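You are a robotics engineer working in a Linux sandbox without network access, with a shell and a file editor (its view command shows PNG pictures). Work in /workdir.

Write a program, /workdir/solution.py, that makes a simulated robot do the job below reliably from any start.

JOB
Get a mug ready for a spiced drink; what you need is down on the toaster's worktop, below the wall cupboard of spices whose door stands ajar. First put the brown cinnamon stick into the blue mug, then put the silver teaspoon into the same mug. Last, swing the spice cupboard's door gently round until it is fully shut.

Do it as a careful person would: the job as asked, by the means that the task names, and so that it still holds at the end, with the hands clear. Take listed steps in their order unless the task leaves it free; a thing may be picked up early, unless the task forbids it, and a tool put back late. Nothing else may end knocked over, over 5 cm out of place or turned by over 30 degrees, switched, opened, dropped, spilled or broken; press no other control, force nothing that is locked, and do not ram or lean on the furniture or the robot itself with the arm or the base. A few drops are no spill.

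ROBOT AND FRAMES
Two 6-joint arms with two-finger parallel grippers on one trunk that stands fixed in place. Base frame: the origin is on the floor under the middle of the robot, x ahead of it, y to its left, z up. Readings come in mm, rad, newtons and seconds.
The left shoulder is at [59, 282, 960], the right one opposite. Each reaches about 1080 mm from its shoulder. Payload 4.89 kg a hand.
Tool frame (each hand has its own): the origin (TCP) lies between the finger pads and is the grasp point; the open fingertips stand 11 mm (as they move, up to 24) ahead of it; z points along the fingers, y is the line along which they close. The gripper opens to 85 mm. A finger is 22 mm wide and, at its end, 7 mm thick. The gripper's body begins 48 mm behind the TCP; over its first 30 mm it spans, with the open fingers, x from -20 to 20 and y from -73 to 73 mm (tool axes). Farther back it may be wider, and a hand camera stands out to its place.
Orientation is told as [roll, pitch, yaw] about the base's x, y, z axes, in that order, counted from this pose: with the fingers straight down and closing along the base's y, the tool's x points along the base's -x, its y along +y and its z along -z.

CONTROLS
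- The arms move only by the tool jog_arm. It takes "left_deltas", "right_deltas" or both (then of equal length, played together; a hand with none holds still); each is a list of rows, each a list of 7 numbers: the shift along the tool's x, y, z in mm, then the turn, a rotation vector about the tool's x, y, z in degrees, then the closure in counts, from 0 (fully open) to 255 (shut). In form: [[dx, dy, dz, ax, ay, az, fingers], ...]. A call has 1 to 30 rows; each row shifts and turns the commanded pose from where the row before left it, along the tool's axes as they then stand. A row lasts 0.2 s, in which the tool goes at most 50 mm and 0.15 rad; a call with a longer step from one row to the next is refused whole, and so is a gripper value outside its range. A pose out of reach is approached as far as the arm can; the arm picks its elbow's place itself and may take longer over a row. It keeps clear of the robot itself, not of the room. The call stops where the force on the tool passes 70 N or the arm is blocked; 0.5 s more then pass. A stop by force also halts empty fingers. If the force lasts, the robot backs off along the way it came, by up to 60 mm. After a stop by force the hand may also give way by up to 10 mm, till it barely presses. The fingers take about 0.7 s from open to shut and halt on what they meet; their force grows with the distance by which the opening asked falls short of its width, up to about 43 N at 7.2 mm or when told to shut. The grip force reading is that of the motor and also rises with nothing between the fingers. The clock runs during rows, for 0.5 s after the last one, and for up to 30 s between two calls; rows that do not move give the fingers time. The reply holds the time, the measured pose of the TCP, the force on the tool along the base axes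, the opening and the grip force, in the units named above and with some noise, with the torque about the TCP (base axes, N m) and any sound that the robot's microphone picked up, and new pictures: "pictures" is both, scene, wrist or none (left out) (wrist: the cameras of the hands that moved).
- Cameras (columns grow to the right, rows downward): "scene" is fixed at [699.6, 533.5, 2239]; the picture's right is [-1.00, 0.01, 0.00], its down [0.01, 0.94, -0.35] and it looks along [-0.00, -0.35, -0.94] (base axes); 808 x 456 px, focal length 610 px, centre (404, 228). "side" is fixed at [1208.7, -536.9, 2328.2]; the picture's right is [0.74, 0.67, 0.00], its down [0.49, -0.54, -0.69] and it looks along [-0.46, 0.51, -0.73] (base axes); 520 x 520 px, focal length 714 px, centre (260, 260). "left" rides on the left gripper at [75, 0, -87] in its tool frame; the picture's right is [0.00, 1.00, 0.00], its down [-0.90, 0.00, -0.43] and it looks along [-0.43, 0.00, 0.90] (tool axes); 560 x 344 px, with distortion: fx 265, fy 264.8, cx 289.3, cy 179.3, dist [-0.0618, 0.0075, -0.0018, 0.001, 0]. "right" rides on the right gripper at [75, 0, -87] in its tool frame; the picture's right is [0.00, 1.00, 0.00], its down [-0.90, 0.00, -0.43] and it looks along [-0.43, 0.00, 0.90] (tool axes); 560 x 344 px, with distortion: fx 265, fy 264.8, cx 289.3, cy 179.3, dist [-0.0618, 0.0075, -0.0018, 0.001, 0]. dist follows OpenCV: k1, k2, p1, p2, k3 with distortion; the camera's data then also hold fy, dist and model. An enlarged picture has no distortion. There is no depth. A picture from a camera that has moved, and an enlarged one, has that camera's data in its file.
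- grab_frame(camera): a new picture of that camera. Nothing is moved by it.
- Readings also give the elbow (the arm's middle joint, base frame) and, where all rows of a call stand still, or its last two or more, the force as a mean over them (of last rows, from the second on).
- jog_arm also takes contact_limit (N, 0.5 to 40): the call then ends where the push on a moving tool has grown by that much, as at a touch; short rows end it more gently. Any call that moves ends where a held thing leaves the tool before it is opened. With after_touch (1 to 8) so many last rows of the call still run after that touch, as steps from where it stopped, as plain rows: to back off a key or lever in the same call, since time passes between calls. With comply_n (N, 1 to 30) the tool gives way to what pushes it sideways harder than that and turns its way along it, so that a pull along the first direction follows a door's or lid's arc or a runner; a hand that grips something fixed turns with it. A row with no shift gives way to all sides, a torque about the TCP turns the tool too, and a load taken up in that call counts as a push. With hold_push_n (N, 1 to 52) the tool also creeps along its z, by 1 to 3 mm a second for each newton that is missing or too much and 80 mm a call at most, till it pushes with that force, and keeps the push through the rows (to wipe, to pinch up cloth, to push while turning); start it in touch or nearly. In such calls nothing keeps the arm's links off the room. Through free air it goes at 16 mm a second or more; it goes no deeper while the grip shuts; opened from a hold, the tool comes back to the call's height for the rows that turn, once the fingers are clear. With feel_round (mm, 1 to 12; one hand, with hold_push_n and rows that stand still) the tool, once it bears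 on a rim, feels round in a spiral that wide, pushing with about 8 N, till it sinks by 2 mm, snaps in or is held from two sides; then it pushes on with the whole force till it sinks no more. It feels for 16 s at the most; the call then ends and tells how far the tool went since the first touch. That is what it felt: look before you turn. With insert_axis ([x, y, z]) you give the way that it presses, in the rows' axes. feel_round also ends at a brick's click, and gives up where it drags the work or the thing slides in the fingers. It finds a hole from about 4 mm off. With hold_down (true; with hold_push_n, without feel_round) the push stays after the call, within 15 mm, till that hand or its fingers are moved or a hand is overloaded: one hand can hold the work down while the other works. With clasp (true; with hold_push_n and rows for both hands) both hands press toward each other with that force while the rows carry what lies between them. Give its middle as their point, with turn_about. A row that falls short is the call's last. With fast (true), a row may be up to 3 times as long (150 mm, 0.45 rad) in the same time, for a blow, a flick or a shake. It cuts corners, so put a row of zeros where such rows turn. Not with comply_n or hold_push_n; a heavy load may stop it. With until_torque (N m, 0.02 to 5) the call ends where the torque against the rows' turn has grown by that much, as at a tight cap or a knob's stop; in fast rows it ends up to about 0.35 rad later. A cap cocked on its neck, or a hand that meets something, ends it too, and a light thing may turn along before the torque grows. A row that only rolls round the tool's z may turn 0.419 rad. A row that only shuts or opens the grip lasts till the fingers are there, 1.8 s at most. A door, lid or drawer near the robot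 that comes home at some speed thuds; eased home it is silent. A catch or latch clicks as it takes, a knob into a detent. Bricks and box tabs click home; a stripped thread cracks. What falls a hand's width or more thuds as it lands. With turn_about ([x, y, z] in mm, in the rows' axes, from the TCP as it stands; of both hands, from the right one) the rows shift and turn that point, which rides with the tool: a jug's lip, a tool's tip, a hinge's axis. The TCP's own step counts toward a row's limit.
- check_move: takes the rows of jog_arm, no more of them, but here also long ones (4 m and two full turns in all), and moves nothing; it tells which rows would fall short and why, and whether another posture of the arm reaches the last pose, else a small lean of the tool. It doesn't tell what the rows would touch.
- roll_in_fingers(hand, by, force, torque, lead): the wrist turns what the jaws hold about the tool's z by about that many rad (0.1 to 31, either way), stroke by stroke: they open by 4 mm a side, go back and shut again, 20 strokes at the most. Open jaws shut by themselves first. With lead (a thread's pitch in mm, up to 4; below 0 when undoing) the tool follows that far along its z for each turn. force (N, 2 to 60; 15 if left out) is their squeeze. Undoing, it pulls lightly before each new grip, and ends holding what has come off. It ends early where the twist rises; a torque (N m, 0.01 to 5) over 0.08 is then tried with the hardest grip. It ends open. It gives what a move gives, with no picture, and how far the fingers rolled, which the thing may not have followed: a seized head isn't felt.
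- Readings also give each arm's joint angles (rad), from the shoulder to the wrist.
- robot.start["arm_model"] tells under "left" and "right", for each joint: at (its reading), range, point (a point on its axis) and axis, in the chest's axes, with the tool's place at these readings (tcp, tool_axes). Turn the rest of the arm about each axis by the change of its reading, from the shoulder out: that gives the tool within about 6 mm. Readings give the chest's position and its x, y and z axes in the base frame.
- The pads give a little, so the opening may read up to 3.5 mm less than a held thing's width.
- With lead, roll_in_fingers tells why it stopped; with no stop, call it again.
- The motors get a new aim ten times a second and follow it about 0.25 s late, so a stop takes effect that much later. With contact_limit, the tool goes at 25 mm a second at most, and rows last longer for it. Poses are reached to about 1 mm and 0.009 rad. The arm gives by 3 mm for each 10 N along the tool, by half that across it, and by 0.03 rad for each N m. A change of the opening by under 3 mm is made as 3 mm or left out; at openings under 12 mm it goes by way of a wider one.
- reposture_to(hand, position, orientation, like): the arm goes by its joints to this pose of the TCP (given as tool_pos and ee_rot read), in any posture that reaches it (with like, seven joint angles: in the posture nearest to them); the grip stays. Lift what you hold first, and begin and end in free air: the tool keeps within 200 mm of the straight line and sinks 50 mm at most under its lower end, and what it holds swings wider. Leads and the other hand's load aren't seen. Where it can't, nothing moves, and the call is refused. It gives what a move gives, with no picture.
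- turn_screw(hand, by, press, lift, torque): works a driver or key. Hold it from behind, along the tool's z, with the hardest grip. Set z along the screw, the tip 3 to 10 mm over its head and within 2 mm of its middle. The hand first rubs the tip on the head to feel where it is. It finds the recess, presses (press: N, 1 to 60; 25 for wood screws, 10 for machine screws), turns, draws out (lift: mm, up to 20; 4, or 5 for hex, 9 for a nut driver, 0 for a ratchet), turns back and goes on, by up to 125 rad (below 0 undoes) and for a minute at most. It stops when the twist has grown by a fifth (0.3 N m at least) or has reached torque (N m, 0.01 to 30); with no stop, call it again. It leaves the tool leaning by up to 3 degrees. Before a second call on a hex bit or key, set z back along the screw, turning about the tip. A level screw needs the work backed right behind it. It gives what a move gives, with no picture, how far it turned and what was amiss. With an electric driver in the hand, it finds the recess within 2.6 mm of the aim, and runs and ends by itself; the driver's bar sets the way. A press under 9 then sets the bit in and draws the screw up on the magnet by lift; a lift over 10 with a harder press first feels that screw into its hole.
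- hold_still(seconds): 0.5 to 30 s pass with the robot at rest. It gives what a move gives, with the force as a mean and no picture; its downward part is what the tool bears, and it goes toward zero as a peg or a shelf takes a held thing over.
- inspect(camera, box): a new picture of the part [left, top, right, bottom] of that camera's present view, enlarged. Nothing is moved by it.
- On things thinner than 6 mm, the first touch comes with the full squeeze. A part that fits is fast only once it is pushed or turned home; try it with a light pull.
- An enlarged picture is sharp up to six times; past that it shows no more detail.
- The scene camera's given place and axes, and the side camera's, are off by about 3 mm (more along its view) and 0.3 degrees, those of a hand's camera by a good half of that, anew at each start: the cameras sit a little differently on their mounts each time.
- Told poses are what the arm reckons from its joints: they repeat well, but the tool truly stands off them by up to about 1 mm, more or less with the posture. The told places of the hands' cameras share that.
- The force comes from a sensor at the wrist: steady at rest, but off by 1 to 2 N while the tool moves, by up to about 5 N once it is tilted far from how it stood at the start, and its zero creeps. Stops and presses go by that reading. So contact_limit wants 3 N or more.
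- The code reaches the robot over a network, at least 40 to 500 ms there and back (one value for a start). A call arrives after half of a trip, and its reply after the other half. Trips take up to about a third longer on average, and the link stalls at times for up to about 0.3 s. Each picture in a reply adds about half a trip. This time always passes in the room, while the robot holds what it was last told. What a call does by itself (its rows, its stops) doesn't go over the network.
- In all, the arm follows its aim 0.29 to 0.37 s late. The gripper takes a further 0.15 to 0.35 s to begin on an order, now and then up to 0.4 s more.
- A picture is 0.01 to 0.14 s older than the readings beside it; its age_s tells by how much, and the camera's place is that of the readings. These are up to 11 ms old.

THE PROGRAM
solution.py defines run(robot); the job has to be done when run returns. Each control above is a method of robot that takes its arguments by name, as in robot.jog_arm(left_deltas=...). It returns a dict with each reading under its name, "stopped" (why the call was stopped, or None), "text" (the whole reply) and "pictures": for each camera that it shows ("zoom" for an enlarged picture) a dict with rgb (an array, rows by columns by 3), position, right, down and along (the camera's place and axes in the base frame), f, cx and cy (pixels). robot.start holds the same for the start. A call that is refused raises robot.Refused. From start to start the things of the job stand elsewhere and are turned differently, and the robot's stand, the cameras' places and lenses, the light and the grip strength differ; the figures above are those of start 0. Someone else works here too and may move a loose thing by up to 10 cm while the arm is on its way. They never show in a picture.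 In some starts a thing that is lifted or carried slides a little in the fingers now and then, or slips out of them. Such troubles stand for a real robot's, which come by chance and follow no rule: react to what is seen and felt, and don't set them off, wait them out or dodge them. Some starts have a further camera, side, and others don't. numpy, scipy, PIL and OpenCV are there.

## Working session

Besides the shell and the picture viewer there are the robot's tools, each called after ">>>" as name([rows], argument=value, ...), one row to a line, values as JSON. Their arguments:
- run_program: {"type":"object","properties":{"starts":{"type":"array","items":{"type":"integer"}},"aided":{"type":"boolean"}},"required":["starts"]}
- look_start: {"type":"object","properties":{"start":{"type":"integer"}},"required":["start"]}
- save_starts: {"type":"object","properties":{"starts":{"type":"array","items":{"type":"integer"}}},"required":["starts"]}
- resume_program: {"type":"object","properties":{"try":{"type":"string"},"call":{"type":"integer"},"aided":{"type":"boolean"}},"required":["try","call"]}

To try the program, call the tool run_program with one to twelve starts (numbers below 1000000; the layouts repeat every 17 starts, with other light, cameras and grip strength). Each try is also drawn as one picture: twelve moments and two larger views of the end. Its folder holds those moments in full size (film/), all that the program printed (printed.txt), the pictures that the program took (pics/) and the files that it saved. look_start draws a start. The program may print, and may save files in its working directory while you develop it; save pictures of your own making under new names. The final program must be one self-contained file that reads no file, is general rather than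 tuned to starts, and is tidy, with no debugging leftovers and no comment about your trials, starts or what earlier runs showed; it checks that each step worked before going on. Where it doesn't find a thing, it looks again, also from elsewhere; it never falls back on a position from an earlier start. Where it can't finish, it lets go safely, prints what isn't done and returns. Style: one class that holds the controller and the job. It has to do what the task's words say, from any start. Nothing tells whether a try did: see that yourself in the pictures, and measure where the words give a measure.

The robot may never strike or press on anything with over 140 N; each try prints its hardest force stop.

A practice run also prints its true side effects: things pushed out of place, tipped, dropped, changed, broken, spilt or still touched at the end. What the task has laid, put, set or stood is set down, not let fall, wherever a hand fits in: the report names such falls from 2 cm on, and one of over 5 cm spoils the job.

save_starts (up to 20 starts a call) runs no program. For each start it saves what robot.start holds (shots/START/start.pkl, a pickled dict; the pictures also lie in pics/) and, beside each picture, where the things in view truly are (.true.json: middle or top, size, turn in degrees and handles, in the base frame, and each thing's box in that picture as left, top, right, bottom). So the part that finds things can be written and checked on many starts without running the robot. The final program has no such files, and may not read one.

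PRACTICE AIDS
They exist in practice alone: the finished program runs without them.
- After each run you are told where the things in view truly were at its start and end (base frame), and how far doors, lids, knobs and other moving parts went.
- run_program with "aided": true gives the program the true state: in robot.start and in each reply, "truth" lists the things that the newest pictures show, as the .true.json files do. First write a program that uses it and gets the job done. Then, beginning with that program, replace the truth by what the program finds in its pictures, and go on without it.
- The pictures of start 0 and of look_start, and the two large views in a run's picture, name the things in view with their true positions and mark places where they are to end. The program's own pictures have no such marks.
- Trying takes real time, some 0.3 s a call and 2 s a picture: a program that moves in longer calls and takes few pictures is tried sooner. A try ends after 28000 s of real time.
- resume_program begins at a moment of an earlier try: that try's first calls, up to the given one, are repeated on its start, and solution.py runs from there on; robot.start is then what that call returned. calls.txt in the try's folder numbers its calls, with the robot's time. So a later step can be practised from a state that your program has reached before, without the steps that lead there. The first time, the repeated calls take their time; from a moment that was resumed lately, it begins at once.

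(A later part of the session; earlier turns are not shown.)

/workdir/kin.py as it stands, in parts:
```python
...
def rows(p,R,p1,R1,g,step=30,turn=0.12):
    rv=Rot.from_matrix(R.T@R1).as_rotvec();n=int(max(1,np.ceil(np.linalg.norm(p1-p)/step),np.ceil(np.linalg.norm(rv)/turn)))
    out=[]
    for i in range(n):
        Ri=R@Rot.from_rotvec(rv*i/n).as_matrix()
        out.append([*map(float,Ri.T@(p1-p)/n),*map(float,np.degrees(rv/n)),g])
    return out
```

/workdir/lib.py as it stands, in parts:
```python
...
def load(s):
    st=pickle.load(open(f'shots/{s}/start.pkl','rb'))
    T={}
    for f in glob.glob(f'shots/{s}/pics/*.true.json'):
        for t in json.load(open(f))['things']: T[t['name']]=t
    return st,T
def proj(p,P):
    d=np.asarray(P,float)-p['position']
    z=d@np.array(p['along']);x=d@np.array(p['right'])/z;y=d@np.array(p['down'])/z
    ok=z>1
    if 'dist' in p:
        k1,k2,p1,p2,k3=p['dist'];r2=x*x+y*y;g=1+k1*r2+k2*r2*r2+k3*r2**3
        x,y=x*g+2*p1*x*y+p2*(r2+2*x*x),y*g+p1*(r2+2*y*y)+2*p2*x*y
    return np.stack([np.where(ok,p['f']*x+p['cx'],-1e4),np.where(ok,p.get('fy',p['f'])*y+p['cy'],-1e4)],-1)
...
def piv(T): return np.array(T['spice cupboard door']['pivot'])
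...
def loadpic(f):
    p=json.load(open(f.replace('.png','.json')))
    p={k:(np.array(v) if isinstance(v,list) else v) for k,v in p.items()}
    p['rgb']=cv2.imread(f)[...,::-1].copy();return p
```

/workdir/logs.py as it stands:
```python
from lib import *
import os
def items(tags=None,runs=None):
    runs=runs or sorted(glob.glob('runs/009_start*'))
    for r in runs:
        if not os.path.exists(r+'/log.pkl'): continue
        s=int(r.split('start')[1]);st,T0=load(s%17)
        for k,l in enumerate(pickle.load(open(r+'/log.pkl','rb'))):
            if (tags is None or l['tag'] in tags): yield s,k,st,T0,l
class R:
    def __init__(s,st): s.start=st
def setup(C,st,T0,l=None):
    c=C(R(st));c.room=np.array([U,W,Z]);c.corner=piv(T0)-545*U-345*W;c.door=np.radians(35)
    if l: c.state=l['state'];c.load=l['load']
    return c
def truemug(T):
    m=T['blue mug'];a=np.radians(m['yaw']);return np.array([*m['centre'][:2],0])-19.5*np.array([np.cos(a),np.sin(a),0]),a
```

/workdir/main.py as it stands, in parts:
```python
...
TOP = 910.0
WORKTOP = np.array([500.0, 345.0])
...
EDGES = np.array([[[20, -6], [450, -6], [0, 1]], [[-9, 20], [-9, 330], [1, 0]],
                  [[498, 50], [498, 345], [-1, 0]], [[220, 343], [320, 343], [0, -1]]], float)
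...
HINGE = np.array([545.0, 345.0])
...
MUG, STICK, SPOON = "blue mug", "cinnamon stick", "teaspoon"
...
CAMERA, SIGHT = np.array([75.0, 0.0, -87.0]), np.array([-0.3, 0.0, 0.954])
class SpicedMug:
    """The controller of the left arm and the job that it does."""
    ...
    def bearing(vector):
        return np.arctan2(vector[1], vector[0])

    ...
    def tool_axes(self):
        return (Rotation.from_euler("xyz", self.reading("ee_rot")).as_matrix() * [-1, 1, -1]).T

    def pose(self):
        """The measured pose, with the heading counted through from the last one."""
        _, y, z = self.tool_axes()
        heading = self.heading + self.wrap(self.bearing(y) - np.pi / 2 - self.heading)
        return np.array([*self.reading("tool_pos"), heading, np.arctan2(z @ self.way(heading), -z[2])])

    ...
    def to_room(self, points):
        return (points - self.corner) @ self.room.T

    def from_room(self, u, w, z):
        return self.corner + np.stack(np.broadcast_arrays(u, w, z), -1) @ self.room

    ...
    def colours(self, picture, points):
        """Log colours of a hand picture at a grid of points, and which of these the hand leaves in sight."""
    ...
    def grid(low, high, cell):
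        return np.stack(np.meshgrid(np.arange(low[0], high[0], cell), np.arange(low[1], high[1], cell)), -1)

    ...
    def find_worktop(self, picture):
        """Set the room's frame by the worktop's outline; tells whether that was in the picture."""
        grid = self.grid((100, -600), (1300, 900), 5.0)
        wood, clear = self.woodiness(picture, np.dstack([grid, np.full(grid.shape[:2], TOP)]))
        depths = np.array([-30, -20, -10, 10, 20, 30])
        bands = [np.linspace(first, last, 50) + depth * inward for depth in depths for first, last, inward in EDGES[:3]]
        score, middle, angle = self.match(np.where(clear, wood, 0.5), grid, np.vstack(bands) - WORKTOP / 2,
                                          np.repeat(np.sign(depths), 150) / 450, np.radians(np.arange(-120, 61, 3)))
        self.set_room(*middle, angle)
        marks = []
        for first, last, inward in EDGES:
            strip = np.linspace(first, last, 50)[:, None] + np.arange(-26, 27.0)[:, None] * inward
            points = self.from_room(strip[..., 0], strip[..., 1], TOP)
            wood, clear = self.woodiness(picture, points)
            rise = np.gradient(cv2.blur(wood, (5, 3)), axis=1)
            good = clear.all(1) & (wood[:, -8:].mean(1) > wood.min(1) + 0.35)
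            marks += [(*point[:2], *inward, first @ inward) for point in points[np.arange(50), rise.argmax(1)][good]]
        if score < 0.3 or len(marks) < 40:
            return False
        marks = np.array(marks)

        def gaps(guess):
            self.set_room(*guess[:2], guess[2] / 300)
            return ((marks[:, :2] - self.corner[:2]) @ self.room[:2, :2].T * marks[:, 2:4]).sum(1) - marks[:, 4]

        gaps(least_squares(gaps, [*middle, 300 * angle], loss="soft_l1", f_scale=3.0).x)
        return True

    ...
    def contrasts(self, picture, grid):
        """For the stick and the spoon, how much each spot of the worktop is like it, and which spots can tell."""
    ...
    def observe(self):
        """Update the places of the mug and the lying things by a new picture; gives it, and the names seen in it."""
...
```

>>> run_program(starts=[3000,3001,3002,3003,3004,3005,3006,3007,3008])

```text
start 3000: the program ran to its end; ended at 151 s after 55 calls; force stops 0; side effects: none; picture: runs/025_start3000/film.png
truly, at the start (base frame, mm): cinnamon stick middle [603.0, 269.0, 914.0], turned 39.0 degrees; tea mug top [677.0, 494.0, 916.0], turned -176.0 degrees; teaspoon middle [760.0, 224.0, 913.0], turned -35.0 degrees; spice cupboard door middle [820.0, 295.0, 1673.0], turned to 35.0 degrees (shut 0.0, open 100.0); blue mug middle [658.0, 493.0, 956.0], turned -176.0 degrees; cooker front right burner knob middle [400.0, 424.0, 818.0], turned to 0.0 degrees (shut 0.0, open 170.0)
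truly, at the end (base frame, mm): cinnamon stick middle [686.0, 494.0, 950.0], turned 8.0 degrees; tea mug top [677.0, 494.0, 916.0], turned -176.0 degrees; teaspoon middle [688.0, 498.0, 973.0], turned 13.0 degrees; spice cupboard door middle [897.0, 432.0, 1673.0], turned to -0.0 degrees (shut 0.0, open 100.0); toaster lever middle [947.0, 474.0, 1036.0], slid to -0.0 (shut 0.0, open 76.0); blue mug middle [658.0, 493.0, 956.0], turned -176.0 degrees
truly, parts that move: spice cupboard door turns from 0 (shut) to 100 (open) degrees: 35 at the start, -0 to 35 on the way, -0 at the end; cooker front right burner knob turns from 0 (shut) to 170 (open) degrees: 0 at the start, 0 to 0 on the way, 0 at the end; dishwasher program dial turns from 0 (shut) to 240 (open) degrees: 0 at the start, 0 to 0 on the way, 0 at the end; cooker back right burner knob turns from 0 (shut) to 170 (open) degrees: -0 at the start, -0 to -0 on the way, -0 at the end; dishwasher start button slides from 0 (shut) to 2 (open) mm: -0 at the start, -0 to -0 on the way, -0 at the end; cooker back left burner knob turns from 0 (shut) to 170 (open) degrees: -0 at the start, -0 to -0 on the way, -0 at the end; toaster lever slides from 0 (shut) to 76 (open) mm: -0 at the start, -0 to -0 on the way, -0 at the end

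start 3001: the program ran to its end; ended at 485 s after 153 calls; force stops 0; side effects: none; picture: runs/025_start3001/film.png
truly, at the start (base frame, mm): cinnamon stick middle [959.0, 71.0, 914.0], turned 25.0 degrees; tea mug top [824.0, 290.0, 916.0], turned 67.0 degrees; teaspoon middle [715.0, 194.0, 913.0], turned 12.0 degrees; spice cupboard door middle [891.0, 225.0, 1673.0], turned to 35.0 degrees (shut 0.0, open 100.0); cooker front right burner knob middle [471.0, 353.0, 818.0], turned to 0.0 degrees (shut 0.0, open 170.0); blue mug middle [832.0, 307.0, 956.0], turned 67.0 degrees; cooker back right burner knob middle [427.0, 397.0, 818.0], turned to -0.0 degrees (shut 0.0, open 170.0)
truly, at the end (base frame, mm): cinnamon stick middle [835.0, 285.0, 950.0], turned 156.0 degrees; tea mug top [824.0, 290.0, 916.0], turned 67.0 degrees; teaspoon middle [680.0, 258.0, 913.0], turned 0.0 degrees; spice cupboard door middle [891.0, 225.0, 1673.0], turned to 35.0 degrees (shut 0.0, open 100.0); dishwasher start button middle [814.0, 37.0, 771.0], slid to -0.0 (shut 0.0, open 2.0); blue mug middle [832.0, 307.0, 956.0], turned 67.0 degrees; dishwasher program dial middle [627.0, 211.0, 777.0], turned to 0.0 degrees (shut 0.0, open 240.0); dishwasher power button middle [563.0, 288.0, 771.0], slid to -0.0 (shut 0.0, open 2.0); toaster lever middle [1018.0, 404.0, 1036.0], slid to -0.0 (shut 0.0, open 76.0); toaster middle [996.0, 426.0, 1005.0], turned 45.0 degrees
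truly, parts that move: spice cupboard door turns from 0 (shut) to 100 (open) degrees: 35 at the start, 35 to 35 on the way, 35 at the end; cooker front right burner knob turns from 0 (shut) to 170 (open) degrees: 0 at the start, 0 to 0 on the way, 0 at the end; cooker back right burner knob turns from 0 (shut) to 170 (open) degrees: -0 at the start, -0 to -0 on the way, -0 at the end; toaster lever slides from 0 (shut) to 76 (open) mm: -0 at the start, -0 to -0 on the way, -0 at the end; dishwasher start button slides from 0 (shut) to 2 (open) mm: -0 at the start, -0 to -0 on the way, -0 at the end; dishwasher program dial turns from 0 (shut) to 240 (open) degrees: 0 at the start, 0 to 0 on the way, 0 at the end; toaster cancel button slides from 0 (shut) to 2 (open) mm: -0 at the start, -0 to -0 on the way, -0 at the end; dishwasher power button slides from 0 (shut) to 2 (open) mm: -0 at the start, -0 to -0 on the way, -0 at the end
Not done: put the teaspoon into the blue mug; shut the spice cupboard's door. Reason: the teaspoon could not be held.

start 3002: the program ran to its end; ended at 208 s after 68 calls; force stops 0; side effects: none; picture: runs/025_start3002/film.png
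truly, at the start (base frame, mm): cinnamon stick middle [675.0, 231.0, 914.0], turned 65.0 degrees; tea mug top [675.0, 350.0, 916.0], turned -129.0 degrees; teaspoon middle [878.0, 227.0, 913.0], turned 27.0 degrees; spice cupboard door middle [855.0, 260.0, 1673.0], turned to 35.0 degrees (shut 0.0, open 100.0); blue mug middle [664.0, 336.0, 956.0], turned -129.0 degrees; cooker front right burner knob middle [435.0, 389.0, 818.0], turned to 0.0 degrees (shut 0.0, open 170.0)
truly, at the end (base frame, mm): cinnamon stick middle [687.0, 350.0, 951.0], turned 174.0 degrees; teaspoon middle [686.0, 346.0, 973.0], turned -14.0 degrees; spice cupboard door middle [933.0, 397.0, 1673.0], turned to -0.0 degrees (shut 0.0, open 100.0); blue mug middle [664.0, 336.0, 956.0], turned -129.0 degrees; toaster lever middle [982.0, 439.0, 1036.0], slid to -0.0 (shut 0.0, open 76.0)
truly, parts that move: spice cupboard door turns from 0 (shut) to 100 (open) degrees: 35 at the start, -0 to 35 on the way, -0 at the end; cooker front right burner knob turns from 0 (shut) to 170 (open) degrees: 0 at the start, 0 to 0 on the way, 0 at the end; dishwasher program dial turns from 0 (shut) to 240 (open) degrees: 0 at the start, 0 to 0 on the way, 0 at the end; dishwasher power button slides from 0 (shut) to 2 (open) mm: -0 at the start, -0 to -0 on the way, -0 at the end; toaster lever slides from 0 (shut) to 76 (open) mm: -0 at the start, -0 to -0 on the way, -0 at the end; cooker back right burner knob turns from 0 (shut) to 170 (open) degrees: -0 at the start, -0 to -0 on the way, -0 at the end; dishwasher start button slides from 0 (shut) to 2 (open) mm: -0 at the start, -0 to -0 on the way, -0 at the end

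start 3003: the program ran to its end; ended at 266 s after 86 calls; force stops 0; side effects: none; picture: runs/025_start3003/film.png
truly, at the start (base frame, mm): cinnamon stick middle [723.0, 305.0, 914.0], turned 165.0 degrees; tea mug top [640.0, 523.0, 916.0], turned 6.0 degrees; teaspoon middle [848.0, 141.0, 913.0], turned -104.0 degrees; spice cupboard door middle [820.0, 295.0, 1673.0], turned to 35.0 degrees (shut 0.0, open 100.0); blue mug middle [658.0, 524.0, 956.0], turned 6.0 degrees; cooker front right burner knob middle [400.0, 424.0, 818.0], turned to 0.0 degrees (shut 0.0, open 170.0)
truly, at the end (base frame, mm): cinnamon stick middle [655.0, 532.0, 953.0], turned 13.0 degrees; tea mug top [640.0, 523.0, 916.0], turned 5.0 degrees; teaspoon middle [649.0, 534.0, 974.0], turned 45.0 degrees; spice cupboard door middle [897.0, 432.0, 1673.0], turned to -0.0 degrees (shut 0.0, open 100.0); toaster lever middle [947.0, 474.0, 1036.0], slid to -0.0 (shut 0.0, open 76.0); blue mug middle [658.0, 524.0, 956.0], turned 5.0 degrees
truly, parts that move: spice cupboard door turns from 0 (shut) to 100 (open) degrees: 35 at the start, -0 to 35 on the way, -0 at the end; cooker front right burner knob turns from 0 (shut) to 170 (open) degrees: 0 at the start, 0 to 0 on the way, 0 at the end; toaster lever slides from 0 (shut) to 76 (open) mm: -0 at the start, -0 to -0 on the way, -0 at the end; cooker back right burner knob turns from 0 (shut) to 170 (open) degrees: -0 at the start, -0 to -0 on the way, -0 at the end; dishwasher start button slides from 0 (shut) to 2 (open) mm: -0 at the start, -0 to -0 on the way, -0 at the end; toaster browning dial turns from 0 (shut) to 250 (open) degrees: 100 at the start, 100 to 100 on the way, 100 at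 the end; dishwasher program dial turns from 0 (shut) to 240 (open) degrees: 0 at the start, 0 to 0 on the way, 0 at the end; cooker back left burner knob turns from 0 (shut) to 170 (open) degrees: -0 at the start, -0 to -0 on the way, -0 at the end

start 3004: the program ran to its end; ended at 152 s after 53 calls; force stops 0; side effects: none; picture: runs/025_start3004/film.png
truly, at the start (base frame, mm): cinnamon stick middle [579.0, 295.0, 914.0], turned -34.0 degrees; tea mug top [713.0, 349.0, 916.0], turned -42.0 degrees; teaspoon middle [833.0, 236.0, 913.0], turned 71.0 degrees; spice cupboard door middle [820.0, 295.0, 1673.0], turned to 35.0 degrees (shut 0.0, open 100.0); blue mug middle [727.0, 336.0, 956.0], turned -42.0 degrees; cooker front right burner knob middle [400.0, 424.0, 818.0], turned to 0.0 degrees (shut 0.0, open 170.0)
truly, at the end (base frame, mm): cinnamon stick middle [722.0, 342.0, 951.0], turned -36.0 degrees; teaspoon middle [724.0, 340.0, 974.0], turned -37.0 degrees; spice cupboard door middle [897.0, 432.0, 1673.0], turned to -0.0 degrees (shut 0.0, open 100.0); toaster lever middle [947.0, 474.0, 1036.0], slid to -0.0 (shut 0.0, open 76.0); blue mug middle [727.0, 336.0, 956.0], turned -42.0 degrees
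truly, parts that move: spice cupboard door turns from 0 (shut) to 100 (open) degrees: 35 at the start, -0 to 35 on the way, -0 at the end; cooker front right burner knob turns from 0 (shut) to 170 (open) degrees: 0 at the start, 0 to 0 on the way, 0 at the end; toaster lever slides from 0 (shut) to 76 (open) mm: -0 at the start, -0 to -0 on the way, -0 at the end; dishwasher program dial turns from 0 (shut) to 240 (open) degrees: 0 at the start, 0 to 0 on the way, 0 at the end; toaster browning dial turns from 0 (shut) to 250 (open) degrees: 100 at the start, 100 to 100 on the way, 100 at the end; dishwasher start button slides from 0 (shut) to 2 (open) mm: -0 at the start, -0 to -0 on the way, -0 at the end; cooker back right burner knob turns from 0 (shut) to 170 (open) degrees: -0 at the start, -0 to -0 on the way, -0 at the end; cooker back left burner knob turns from 0 (shut) to 170 (open) degrees: -0 at the start, -0 to -0 on the way, -0 at the end

start 3005: the program ran to its end; ended at 144 s after 53 calls; force stops 0; side effects: none; picture: runs/025_start3005/film.png
truly, at the start (base frame, mm): cinnamon stick middle [790.0, 226.0, 914.0], turned -67.0 degrees; tea mug top [726.0, 449.0, 916.0], turned 142.0 degrees; teaspoon middle [677.0, 275.0, 913.0], turned 51.0 degrees; spice cupboard door middle [855.0, 260.0, 1673.0], turned to 35.0 degrees (shut 0.0, open 100.0); blue mug middle [712.0, 461.0, 956.0], turned 142.0 degrees; cooker front right burner knob middle [435.0, 389.0, 818.0], turned to 0.0 degrees (shut 0.0, open 170.0)
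truly, at the end (base frame, mm): cinnamon stick middle [727.0, 448.0, 940.0], turned -179.0 degrees; tea mug top [726.0, 449.0, 916.0], turned 142.0 degrees; teaspoon middle [741.0, 449.0, 982.0], turned 0.0 degrees; spice cupboard door middle [933.0, 397.0, 1673.0], turned to -0.0 degrees (shut 0.0, open 100.0); blue mug middle [712.0, 461.0, 956.0], turned 142.0 degrees; toaster lever middle [982.0, 439.0, 1036.0], slid to -0.0 (shut 0.0, open 76.0)
truly, parts that move: spice cupboard door turns from 0 (shut) to 100 (open) degrees: 35 at the start, -0 to 35 on the way, -0 at the end; cooker front right burner knob turns from 0 (shut) to 170 (open) degrees: 0 at the start, 0 to 0 on the way, 0 at the end; dishwasher program dial turns from 0 (shut) to 240 (open) degrees: 0 at the start, 0 to 0 on the way, 0 at the end; dishwasher power button slides from 0 (shut) to 2 (open) mm: -0 at the start, -0 to -0 on the way, -0 at the end; cooker back right burner knob turns from 0 (shut) to 170 (open) degrees: -0 at the start, -0 to -0 on the way, -0 at the end; dishwasher start button slides from 0 (shut) to 2 (open) mm: -0 at the start, -0 to -0 on the way, -0 at the end; cooker back left burner knob turns from 0 (shut) to 170 (open) degrees: -0 at the start, -0 to -0 on the way, -0 at the end; toaster lever slides from 0 (shut) to 76 (open) mm: -0 at the start, -0 to -0 on the way, -0 at the end

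start 3006: the program ran to its end; ended at 226 s after 80 calls; force stops 0; side effects: none; picture: runs/025_start3006/film.png
truly, at the start (base frame, mm): cinnamon stick middle [737.0, 420.0, 914.0], turned -158.0 degrees; tea mug top [676.0, 225.0, 916.0], turned 156.0 degrees; teaspoon middle [844.0, 144.0, 913.0], turned -24.0 degrees; spice cupboard door middle [820.0, 295.0, 1673.0], turned to 35.0 degrees (shut 0.0, open 100.0); blue mug middle [659.0, 232.0, 956.0], turned 156.0 degrees; cooker front right burner knob middle [400.0, 424.0, 818.0], turned to 0.0 degrees (shut 0.0, open 170.0)
truly, at the end (base frame, mm): cinnamon stick middle [677.0, 226.0, 941.0], turned -5.0 degrees; tea mug top [676.0, 225.0, 916.0], turned 156.0 degrees; teaspoon middle [692.0, 224.0, 983.0], turned -6.0 degrees; spice cupboard door middle [897.0, 432.0, 1673.0], turned to -0.0 degrees (shut 0.0, open 100.0); toaster lever middle [947.0, 474.0, 1036.0], slid to -0.0 (shut 0.0, open 76.0)
truly, parts that move: spice cupboard door turns from 0 (shut) to 100 (open) degrees: 35 at the start, -0 to 35 on the way, -0 at the end; cooker front right burner knob turns from 0 (shut) to 170 (open) degrees: 0 at the start, 0 to 0 on the way, 0 at the end; dishwasher program dial turns from 0 (shut) to 240 (open) degrees: 0 at the start, 0 to 0 on the way, 0 at the end; dishwasher start button slides from 0 (shut) to 2 (open) mm: -0 at the start, -0 to -0 on the way, -0 at the end; toaster lever slides from 0 (shut) to 76 (open) mm: -0 at the start, -0 to -0 on the way, -0 at the end; cooker back right burner knob turns from 0 (shut) to 170 (open) degrees: -0 at the start, -0 to -0 on the way, -0 at the end; cooker back left burner knob turns from 0 (shut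) to 170 (open) degrees: -0 at the start, -0 to -0 on the way, -0 at the end; cooker front left burner knob turns from 0 (shut) to 170 (open) degrees: 0 at the start, 0 to 0 on the way, 0 at the end

start 3007: the program ran to its end; ended at 150 s after 53 calls; force stops 0; side effects: none; picture: runs/025_start3007/film.png
truly, at the start (base frame, mm): cinnamon stick middle [815.0, 209.0, 914.0], turned -50.0 degrees; tea mug top [764.0, 422.0, 916.0], turned 133.0 degrees; teaspoon middle [693.0, 245.0, 913.0], turned -104.0 degrees; spice cupboard door middle [855.0, 260.0, 1673.0], turned to 35.0 degrees (shut 0.0, open 100.0); blue mug middle [752.0, 436.0, 956.0], turned 133.0 degrees; cooker front right burner knob middle [435.0, 389.0, 818.0], turned to 0.0 degrees (shut 0.0, open 170.0)
truly, at the end (base frame, mm): cinnamon stick middle [774.0, 423.0, 950.0], turned 179.0 degrees; teaspoon middle [775.0, 423.0, 973.0], turned 1.0 degrees; spice cupboard door middle [933.0, 397.0, 1673.0], turned to -0.0 degrees (shut 0.0, open 100.0); blue mug middle [752.0, 436.0, 956.0], turned 133.0 degrees; toaster lever middle [982.0, 439.0, 1036.0], slid to -0.0 (shut 0.0, open 76.0)
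truly, parts that move: spice cupboard door turns from 0 (shut) to 100 (open) degrees: 35 at the start, 0 to 35 on the way, -0 at the end; cooker front right burner knob turns from 0 (shut) to 170 (open) degrees: 0 at the start, 0 to 0 on the way, 0 at the end; dishwasher program dial turns from 0 (shut) to 240 (open) degrees: 0 at the start, 0 to 0 on the way, 0 at the end; dishwasher power button slides from 0 (shut) to 2 (open) mm: -0 at the start, -0 to -0 on the way, -0 at the end; cooker back right burner knob turns from 0 (shut) to 170 (open) degrees: -0 at the start, -0 to -0 on the way, -0 at the end; toaster lever slides from 0 (shut) to 76 (open) mm: -0 at the start, -0 to -0 on the way, -0 at the end; dishwasher start button slides from 0 (shut) to 2 (open) mm: -0 at the start, -0 to -0 on the way, -0 at the end; cooker back left burner knob turns from 0 (shut) to 170 (open) degrees: -0 at the start, -0 to -0 on the way, -0 at the end

start 3008: the program ran to its end; ended at 213 s after 81 calls; force stops 0; side effects: none; picture: runs/025_start3008/film.png
truly, at the start (base frame, mm): cinnamon stick middle [817.0, 195.0, 914.0], turned 160.0 degrees; tea mug top [773.0, 416.0, 916.0], turned -56.0 degrees; teaspoon middle [675.0, 358.0, 913.0], turned -18.0 degrees; spice cupboard door middle [855.0, 260.0, 1673.0], turned to 35.0 degrees (shut 0.0, open 100.0); blue mug middle [783.0, 401.0, 956.0], turned -56.0 degrees; cooker front right burner knob middle [435.0, 389.0, 818.0], turned to 0.0 degrees (shut 0.0, open 170.0)
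truly, at the end (base frame, mm): cinnamon stick middle [783.0, 418.0, 950.0], turned 0.0 degrees; tea mug top [773.0, 416.0, 916.0], turned -56.0 degrees; teaspoon middle [789.0, 415.0, 975.0], turned 0.0 degrees; spice cupboard door middle [933.0, 397.0, 1673.0], turned to -0.0 degrees (shut 0.0, open 100.0); blue mug middle [783.0, 401.0, 956.0], turned -56.0 degrees; toaster lever middle [982.0, 439.0, 1036.0], slid to -0.0 (shut 0.0, open 76.0)
truly, parts that move: spice cupboard door turns from 0 (shut) to 100 (open) degrees: 35 at the start, -0 to 35 on the way, -0 at the end; cooker front right burner knob turns from 0 (shut) to 170 (open) degrees: 0 at the start, 0 to 0 on the way, 0 at the end; dishwasher program dial turns from 0 (shut) to 240 (open) degrees: 0 at the start, 0 to 0 on the way, 0 at the end; dishwasher power button slides from 0 (shut) to 2 (open) mm: -0 at the start, -0 to -0 on the way, -0 at the end; cooker back right burner knob turns from 0 (shut) to 170 (open) degrees: -0 at the start, -0 to -0 on the way, -0 at the end; toaster lever slides from 0 (shut) to 76 (open) mm: -0 at the start, -0 to -0 on the way, -0 at the end; dishwasher start button slides from 0 (shut) to 2 (open) mm: -0 at the start, -0 to -0 on the way, -0 at the end; cooker back left burner knob turns from 0 (shut) to 170 (open) degrees: -0 at the start, -0 to -0 on the way, -0 at the end
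```

```bash
cd /workdir && cut -c1-170 runs/025_start3001/calls.txt | sed -n 1,160p | awk 'NR>28' | cut -c1-110 | head -130; ls runs/025_start3001/pics | grep left.png | tr '\n' ' '
```

```text
29 87.7 s jog_arm
30 88.0 s grab_frame
31 92.9 s jog_arm
32 93.2 s grab_frame
33 96.8 s jog_arm
34 97.1 s grab_frame
35 101.9 s jog_arm
36 102.2 s grab_frame
37 104.3 s jog_arm
38 106.8 s jog_arm
39 110.5 s jog_arm
40 112.7 s jog_arm
41 115.0 s jog_arm
42 117.8 s jog_arm
43 122.3 s jog_arm
44 122.6 s grab_frame
45 127.6 s jog_arm
46 127.9 s grab_frame
47 135.0 s jog_arm
48 139.8 s jog_arm
49 140.1 s grab_frame
50 146.0 s jog_arm
51 150.8 s jog_arm
52 151.1 s grab_frame
53 158.1 s jog_arm
54 162.8 s jog_arm
55 163.2 s grab_frame
56 165.3 s jog_arm
57 167.8 s jog_arm
58 171.6 s jog_arm
59 172.8 s jog_arm
60 175.0 s jog_arm
61 177.2 s jog_arm
62 179.9 s jog_arm
63 187.0 s jog_arm
64 187.3 s grab_frame
65 192.2 s jog_arm
66 192.6 s grab_frame
67 199.5 s jog_arm
68 204.2 s jog_arm
69 204.6 s grab_frame
70 210.5 s jog_arm
71 215.3 s jog_arm
72 215.6 s grab_frame
73 222.6 s jog_arm
74 227.3 s jog_arm
75 227.7 s grab_frame
76 229.8 s jog_arm
77 232.2 s jog_arm
78 236.2 s jog_arm
79 238.8 s jog_arm
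80 241.2 s jog_arm
81 244.0 s jog_arm
82 250.8 s jog_arm
83 251.2 s grab_frame
84 256.1 s jog_arm
85 256.4 s grab_frame
86 263.4 s jog_arm
87 268.2 s jog_arm
88 268.5 s grab_frame
89 274.4 s jog_arm
90 279.2 s jog_arm
91 279.5 s grab_frame
92 286.5 s jog_arm
93 291.3 s jog_arm
94 291.6 s grab_frame
95 293.8 s jog_arm
96 296.2 s jog_arm
97 299.8 s jog_arm
98 301.0 s jog_arm
99 303.2 s jog_arm
100 305.6 s jog_arm
101 308.4 s jog_arm
102 315.3 s jog_arm
103 315.6 s grab_frame
104 320.6 s jog_arm
105 320.9 s grab_frame
106 328.1 s jog_arm
107 332.9 s jog_arm
108 333.2 s grab_frame
109 339.1 s jog_arm
110 343.9 s jog_arm
111 344.2 s grab_frame
112 351.2 s jog_arm
113 356.0 s jog_arm
114 356.3 s grab_frame
115 358.4 s jog_arm
116 360.8 s jog_arm
117 364.4 s jog_arm
118 365.8 s jog_arm
119 368.4 s jog_arm
120 371.2 s jog_arm
121 374.0 s jog_arm
122 380.9 s jog_arm
123 381.2 s grab_frame
124 386.0 s jog_arm
125 386.3 s grab_frame
126 393.3 s jog_arm
127 398.2 s jog_arm
128 398.5 s grab_frame
129 404.4 s jog_arm
130 409.2 s jog_arm
131 409.5 s grab_frame
132 416.4 s jog_arm
133 421.2 s jog_arm
134 421.5 s grab_frame
135 427.3 s jog_arm
136 432.1 s jog_arm
137 432.4 s grab_frame
138 439.3 s jog_arm
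139 444.1 s jog_arm
140 444.5 s grab_frame
141 446.4 s jog_arm
142 449.0 s jog_arm
143 452.7 s jog_arm
144 454.9 s jog_arm
145 457.3 s jog_arm
146 460.1 s jog_arm
147 467.2 s jog_arm
148 467.5 s grab_frame
149 472.4 s jog_arm
150 472.7 s grab_frame
151 479.7 s jog_arm
152 484.5 s jog_arm
153 484.8 s grab_frame
000_left.png 001_left.png 002_left.png 007_left.png 010_left.png 014_left.png 026_left.png 036_left.png 039_left.png 041_left.png 044_left.png 047_left.png 050_left.png 060_left.png 063_left.png 067_left.png 071_left.png 075_left.png 087_left.png 089_left.png 093_left.png 097_left.png 101_left.png 111_left.png 113_left.png 117_left.png 120_left.png 124_left.png 134_left.png 137_left.png 140_left.png 144_left.png 147_left.png 158_left.png 160_left.png 163_left.png 167_left.png 170_left.png 174_left.png 177_left.png 186_left.png 188_left.png 192_left.png 
```

View /workdir/runs/025_start3001/film.png

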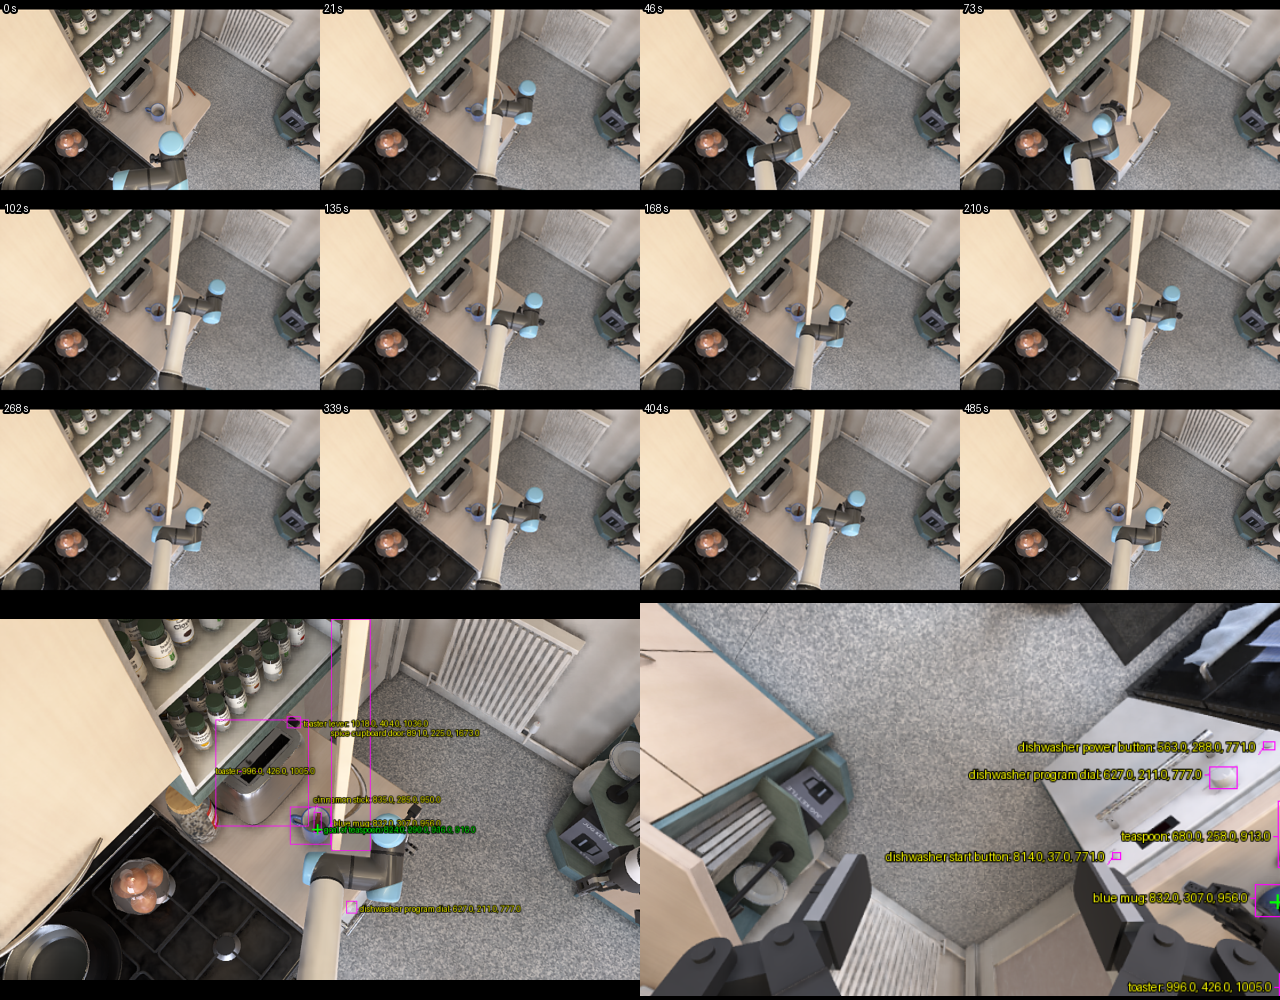

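```bash
cd /workdir && cat > replay.py <<'E'
from logs import *
from main import *
import sys
r=sys.argv[1];s=int(r.split('start')[1]);st,T=load(s%17);c=SpicedMug(R(st))
L=sorted(glob.glob(r+'/pics/*_left.png'));c.find_worktop(loadpic(L[1]));c.door=np.radians(35)
p0=st['pictures']['left'];M=np.array([p0[k] for k in('right','down','along')])@c.tool_axes().T
lo,hi=(int(sys.argv[2]),int(sys.argv[3])) if len(sys.argv)>2 else (0,999)
upd=SpicedMug.update
def update(self,n,p,score,place,sight):
    r=upd(self,n,p,score,place,sight);q=np.atleast_2d(place)
    self.line+=' | %s %.2f v%.1f %s %s %s'%(n[:4],score,sight(place),'SEEN' if r else '',q.mean(0)[:2].round(),'' if n==MUG else np.degrees(self.bearing(q[1]-q[0])).round());return r
SpicedMug.update=update
for i,f in enumerate(L[2:hi]):
    p=loadpic(f);ax=M.T@np.array([p[k] for k in('right','down','along')])
    c.state=dict(c.state,left_tool_pos=p['position']-CAMERA@ax,left_ee_rot=Rotation.from_matrix(ax.T*[-1,1,-1]).as_euler('xyz'),left_gripper_width=30 if i else 85)
    c.grab=lambda cam:p;c.line='';c.observe()
    if i>=lo: print(f[-12:-9],c.pose()[:3].round(),np.degrees(c.pose()[3:]).round(),c.line)
E
python replay.py runs/025_start3001 0 24
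```

```text
002 [ 513.  283. 1229.] [-0.  0.]  | blue 0.56 v1.0 SEEN [817. 291.]  | cinn 0.24 v0.0  [534. 389.] 42.0 | teas 0.60 v0.9 SEEN [711. 195.] 13.0
007 [ 770.  318. 1128.] [-30.  25.]  | blue 0.85 v1.0 SEEN [821. 292.]  | cinn 0.70 v0.8 SEEN [956.  75.] 26.0 | teas 0.68 v0.9 SEEN [716. 197.] 13.0
010 [ 916.   93. 1026.] [-21.  25.]  | blue 0.15 v0.3  [853. -67.]  | cinn 0.95 v1.0 SEEN [958.  72.] 25.0 | teas 0.28 v0.2  [865. -24.] -28.0
014 [920.  54. 974.] [-155.  -50.]  | blue 0.07 v0.4  [890. 125.]  | cinn 0.94 v1.0 SEEN [961.  73.] 25.0 | teas 0.17 v0.2  [994.  64.] 4.0
026 [ 754.  323. 1116.] [-24.  35.]  | blue 0.79 v1.0 SEEN [820. 292.]  | cinn 0.59 v1.0 SEEN [1026.  187.] -27.0 | teas 0.49 v0.9  [719. 114.] -45.0
036 [ 774.  320. 1128.] [-30.  25.]  | blue 0.86 v1.0 SEEN [821. 292.]  | cinn 0.19 v0.0  [480. 300.] -47.0 | teas 0.66 v0.9 SEEN [717. 198.] 13.0
039 [767. 210. 975.] [13.  0.]  | blue 0.12 v0.4  [698. 230.]  | cinn 0.19 v0.0  [480. 299.] -50.0 | teas 0.48 v0.9 SEEN [762.  67.] -46.0
041 [ 756.   71. 1003.] [-27.  15.]  | blue 0.07 v0.4  [806. 159.]  | cinn 0.22 v0.0  [701.  58.] -48.0 | teas 0.23 v0.3  [754.  68.] -45.0
044 [797.  32. 975.] [-45.  -0.]  | blue 0.10 v0.4  [789. 100.]  | cinn 0.19 v0.0  [480. 299.] -50.0 | teas 0.47 v0.8 SEEN [810.  14.] -44.0
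047 [ 806.   16. 1004.] [-28.  15.]  | blue 0.07 v0.4  [862. 103.]  | cinn 0.19 v0.0  [480. 299.] -50.0 | teas 0.41 v0.9 SEEN [809.  15.] -45.0
050 [805.  20. 974.] [-45.   0.]  | blue 0.10 v0.4  [795.  88.]  | cinn 0.19 v0.0  [480. 299.] -50.0 | teas 0.45 v0.8 SEEN [809.  13.] -44.0
060 [ 667.  231. 1083.] [ 7. 35.]  | blue 0.58 v0.7 SEEN [816. 288.]  | cinn 0.23 v0.0  [786. 618.] -134.0 | teas 0.38 v0.7 SEEN [786.  37.] -45.0
063 [ 783.   39. 1003.] [-28.  15.]  | blue 0.07 v0.4  [839. 127.]  | cinn 0.20 v0.0  [737.  25.] -48.0 | teas 0.31 v0.6  [783.  38.] -45.0
067 [755.  74. 976.] [132. -20.]  | blue 0.10 v0.4  [833. 127.]  | cinn 0.19 v0.0  [480. 299.] -50.0 | teas 0.51 v0.9 SEEN [804.  22.] -46.0
071 [ 799.   27. 1003.] [-28.  15.]  | blue 0.07 v0.4  [851. 114.]  | cinn 0.19 v0.0  [480. 299.] -50.0 | teas 0.36 v0.9 SEEN [797.  26.] -45.0
075 [770.  62. 977.] [132. -20.]  | blue 0.07 v0.4  [758.  41.]  | cinn 0.19 v0.0  [480. 299.] -50.0 | teas 0.52 v0.9 SEEN [810.  15.] -46.0
087 [ 666.  231. 1083.] [ 7. 35.]  | blue 0.61 v0.8 SEEN [816. 288.]  | cinn 0.23 v0.0  [786. 618.] -136.0 | teas 0.39 v0.7 SEEN [785.  38.] -45.0
089 [ 784.   38. 1003.] [-28.  15.]  | blue 0.07 v0.4  [840. 126.]  | cinn 0.19 v0.0  [731.  29.] -42.0 | teas 0.33 v0.9  [789.  34.] -46.0
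093 [755.  72. 978.] [132. -20.]  | blue 0.10 v0.4  [834. 129.]  | cinn 0.19 v0.0  [480. 299.] -50.0 | teas 0.51 v0.9 SEEN [804.  22.] -46.0
097 [ 800.   25. 1004.] [-28.  15.]  | blue 0.07 v0.4  [856. 112.]  | cinn 0.21 v0.0  [1182.  230.] -48.0 | teas 0.37 v0.9 SEEN [800.  23.] -47.0
101 [770.  58. 977.] [134. -20.]  | blue 0.07 v0.4  [761.  38.]  | cinn 0.19 v0.0  [480. 299.] -50.0 | teas 0.52 v0.9 SEEN [810.  15.] -45.0
111 [ 665.  231. 1082.] [ 8. 35.]  | blue 0.57 v0.7 SEEN [816. 288.]  | cinn 0.23 v0.0  [787. 618.] -136.0 | teas 0.37 v0.7 SEEN [784.  40.] -45.0
```

```bash
cd /workdir && cat > t29.py <<'E'
from logs import *
from main import *
import sys
r=sys.argv[1];s=int(r.split('start')[1]);st,T=load(s%17);c=SpicedMug(R(st))
L=sorted(glob.glob(r+'/pics/*_left.png'));c.find_worktop(loadpic(L[1]));c.door=np.radians(35)
print('room err',c.to_room(piv(T))[:2]-HINGE,np.degrees(c.bearing(c.room[0]))+45, c.to_room(piv(T)-545*U-345*W),c.to_room(piv(T)-45*U-345*W))
p0=st['pictures']['left'];M=np.array([p0[k] for k in('right','down','along')])@c.tool_axes().T
c.places[MUG]=truemug(T)[0];rows=[]
for n in sys.argv[2:]:
    p=loadpic(f'{r}/pics/{n}_left.png');ax=M.T@np.array([p[k] for k in('right','down','along')])
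    c.state=dict(c.state,left_tool_pos=p['position']-CAMERA@ax,left_ee_rot=Rotation.from_matrix(ax.T*[-1,1,-1]).as_euler('xyz'),left_gripper_width=30)
    g=c.grid((-50,-50),WORKTOP+(50,90),1.0);f,cl=c.contrasts(p,g)[SPOON]
    lg,_=c.colours(p,c.from_room(g[...,0],g[...,1],TOP+4));a=np.uint8((np.exp(lg)-12).clip(0,255))[::-1,:,::-1]
    m=np.uint8(np.dstack([f*cl,f*cl,np.where(cl,f,.4)])*255)[::-1]
    rows.append(np.hstack([p['rgb'][...,::-1],a[-344:],m[-344:]]))
cv2.imwrite('v3.png',cv2.resize(np.vstack(rows),None,fx=.8,fy=.8,interpolation=cv2.INTER_AREA))
E
python t29.py runs/025_start3001 036 039 060 075
```

```text
room err [-14.39482224  17.3983626 ] -2.842775896138214 [ 3.38628945 -9.20659404  0.        ] [502.7709838   15.59112847   0.        ]
```

View /workdir/v3.png

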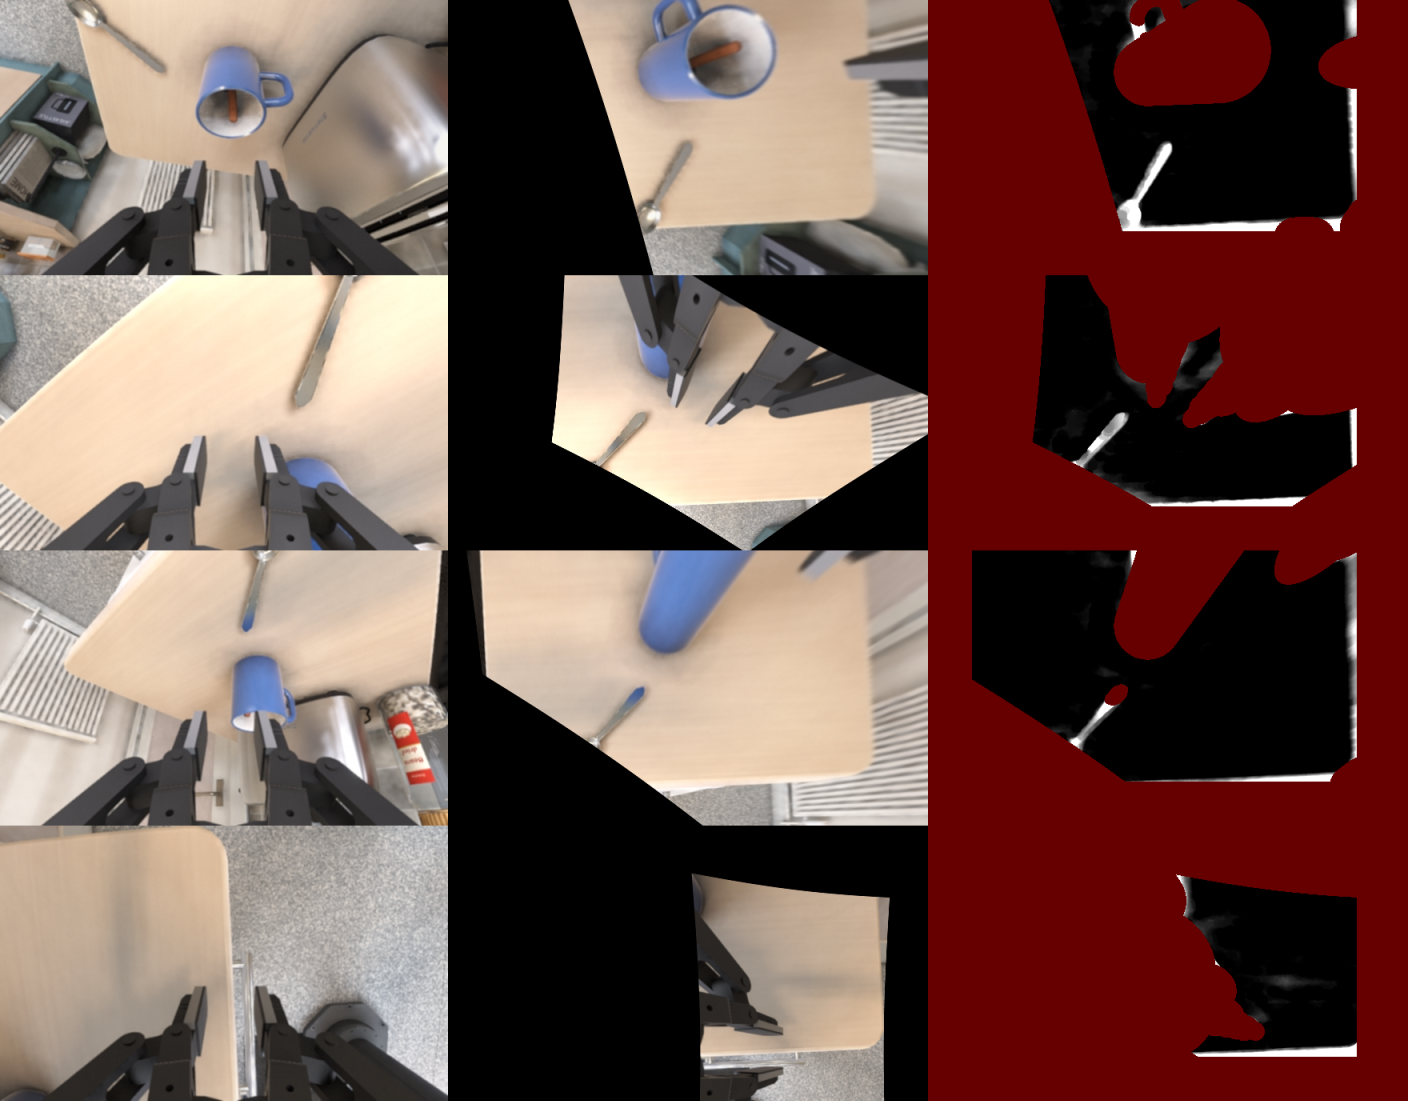

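```bash
cd /workdir && cat > t30.py <<'E'
from logs import *
from main import *
import main,sys,inspect,textwrap
src=textwrap.dedent(inspect.getsource(SpicedMug.find_worktop)).replace("    if score < 0.3","    self.dbg0=(score,np.array(marks),np.degrees(angle),middle)\n    if score < 0.3")
exec(src,main.__dict__);SpicedMug.find_worktop=main.find_worktop
out=[]
for f in sys.argv[1:]:
    s=int(f.split('start')[1].split('/')[0]);st,T=load(s%17);c=SpicedMug(R(st));p=loadpic(f);c.find_worktop(p)
    print(f,c.dbg0[0],c.dbg0[2:],len(c.dbg0[1]),np.degrees(c.bearing(c.room[0])))
    im=cv2.resize(p['rgb'][...,::-1],None,fx=1.4,fy=1.4)
    for m in c.dbg0[1]: cv2.circle(im,tuple((1.4*proj(p,[m[0],m[1],TOP])).astype(int).tolist()),2,(0,0,255),-1)
    t=setup(SpicedMug,st,T)
    for a,b,_ in EDGES:
        q=np.linspace(a,b,15)
        for x in proj(p,t.from_room(q[:,0],q[:,1],TOP)): cv2.circle(im,tuple((1.4*x).astype(int).tolist()),1,(0,255,0),-1)
    out.append(im)
cv2.imwrite('v3.png',np.hstack(out))
E
python t30.py runs/025_start3001/pics/001_left.png runs/025_start3001/pics/007_left.png
```

```text
runs/025_start3001/pics/001_left.png 0.45623738599001734 (np.float64(-44.03602255826447), array([820.29993194, 261.88150389])) 78 -47.842775896138214
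runs/025_start3001/pics/007_left.png 0.5102977076988706 (np.float64(46.1687382432264), array([921.11475803, 275.58065974])) 93 44.75224365069905
```

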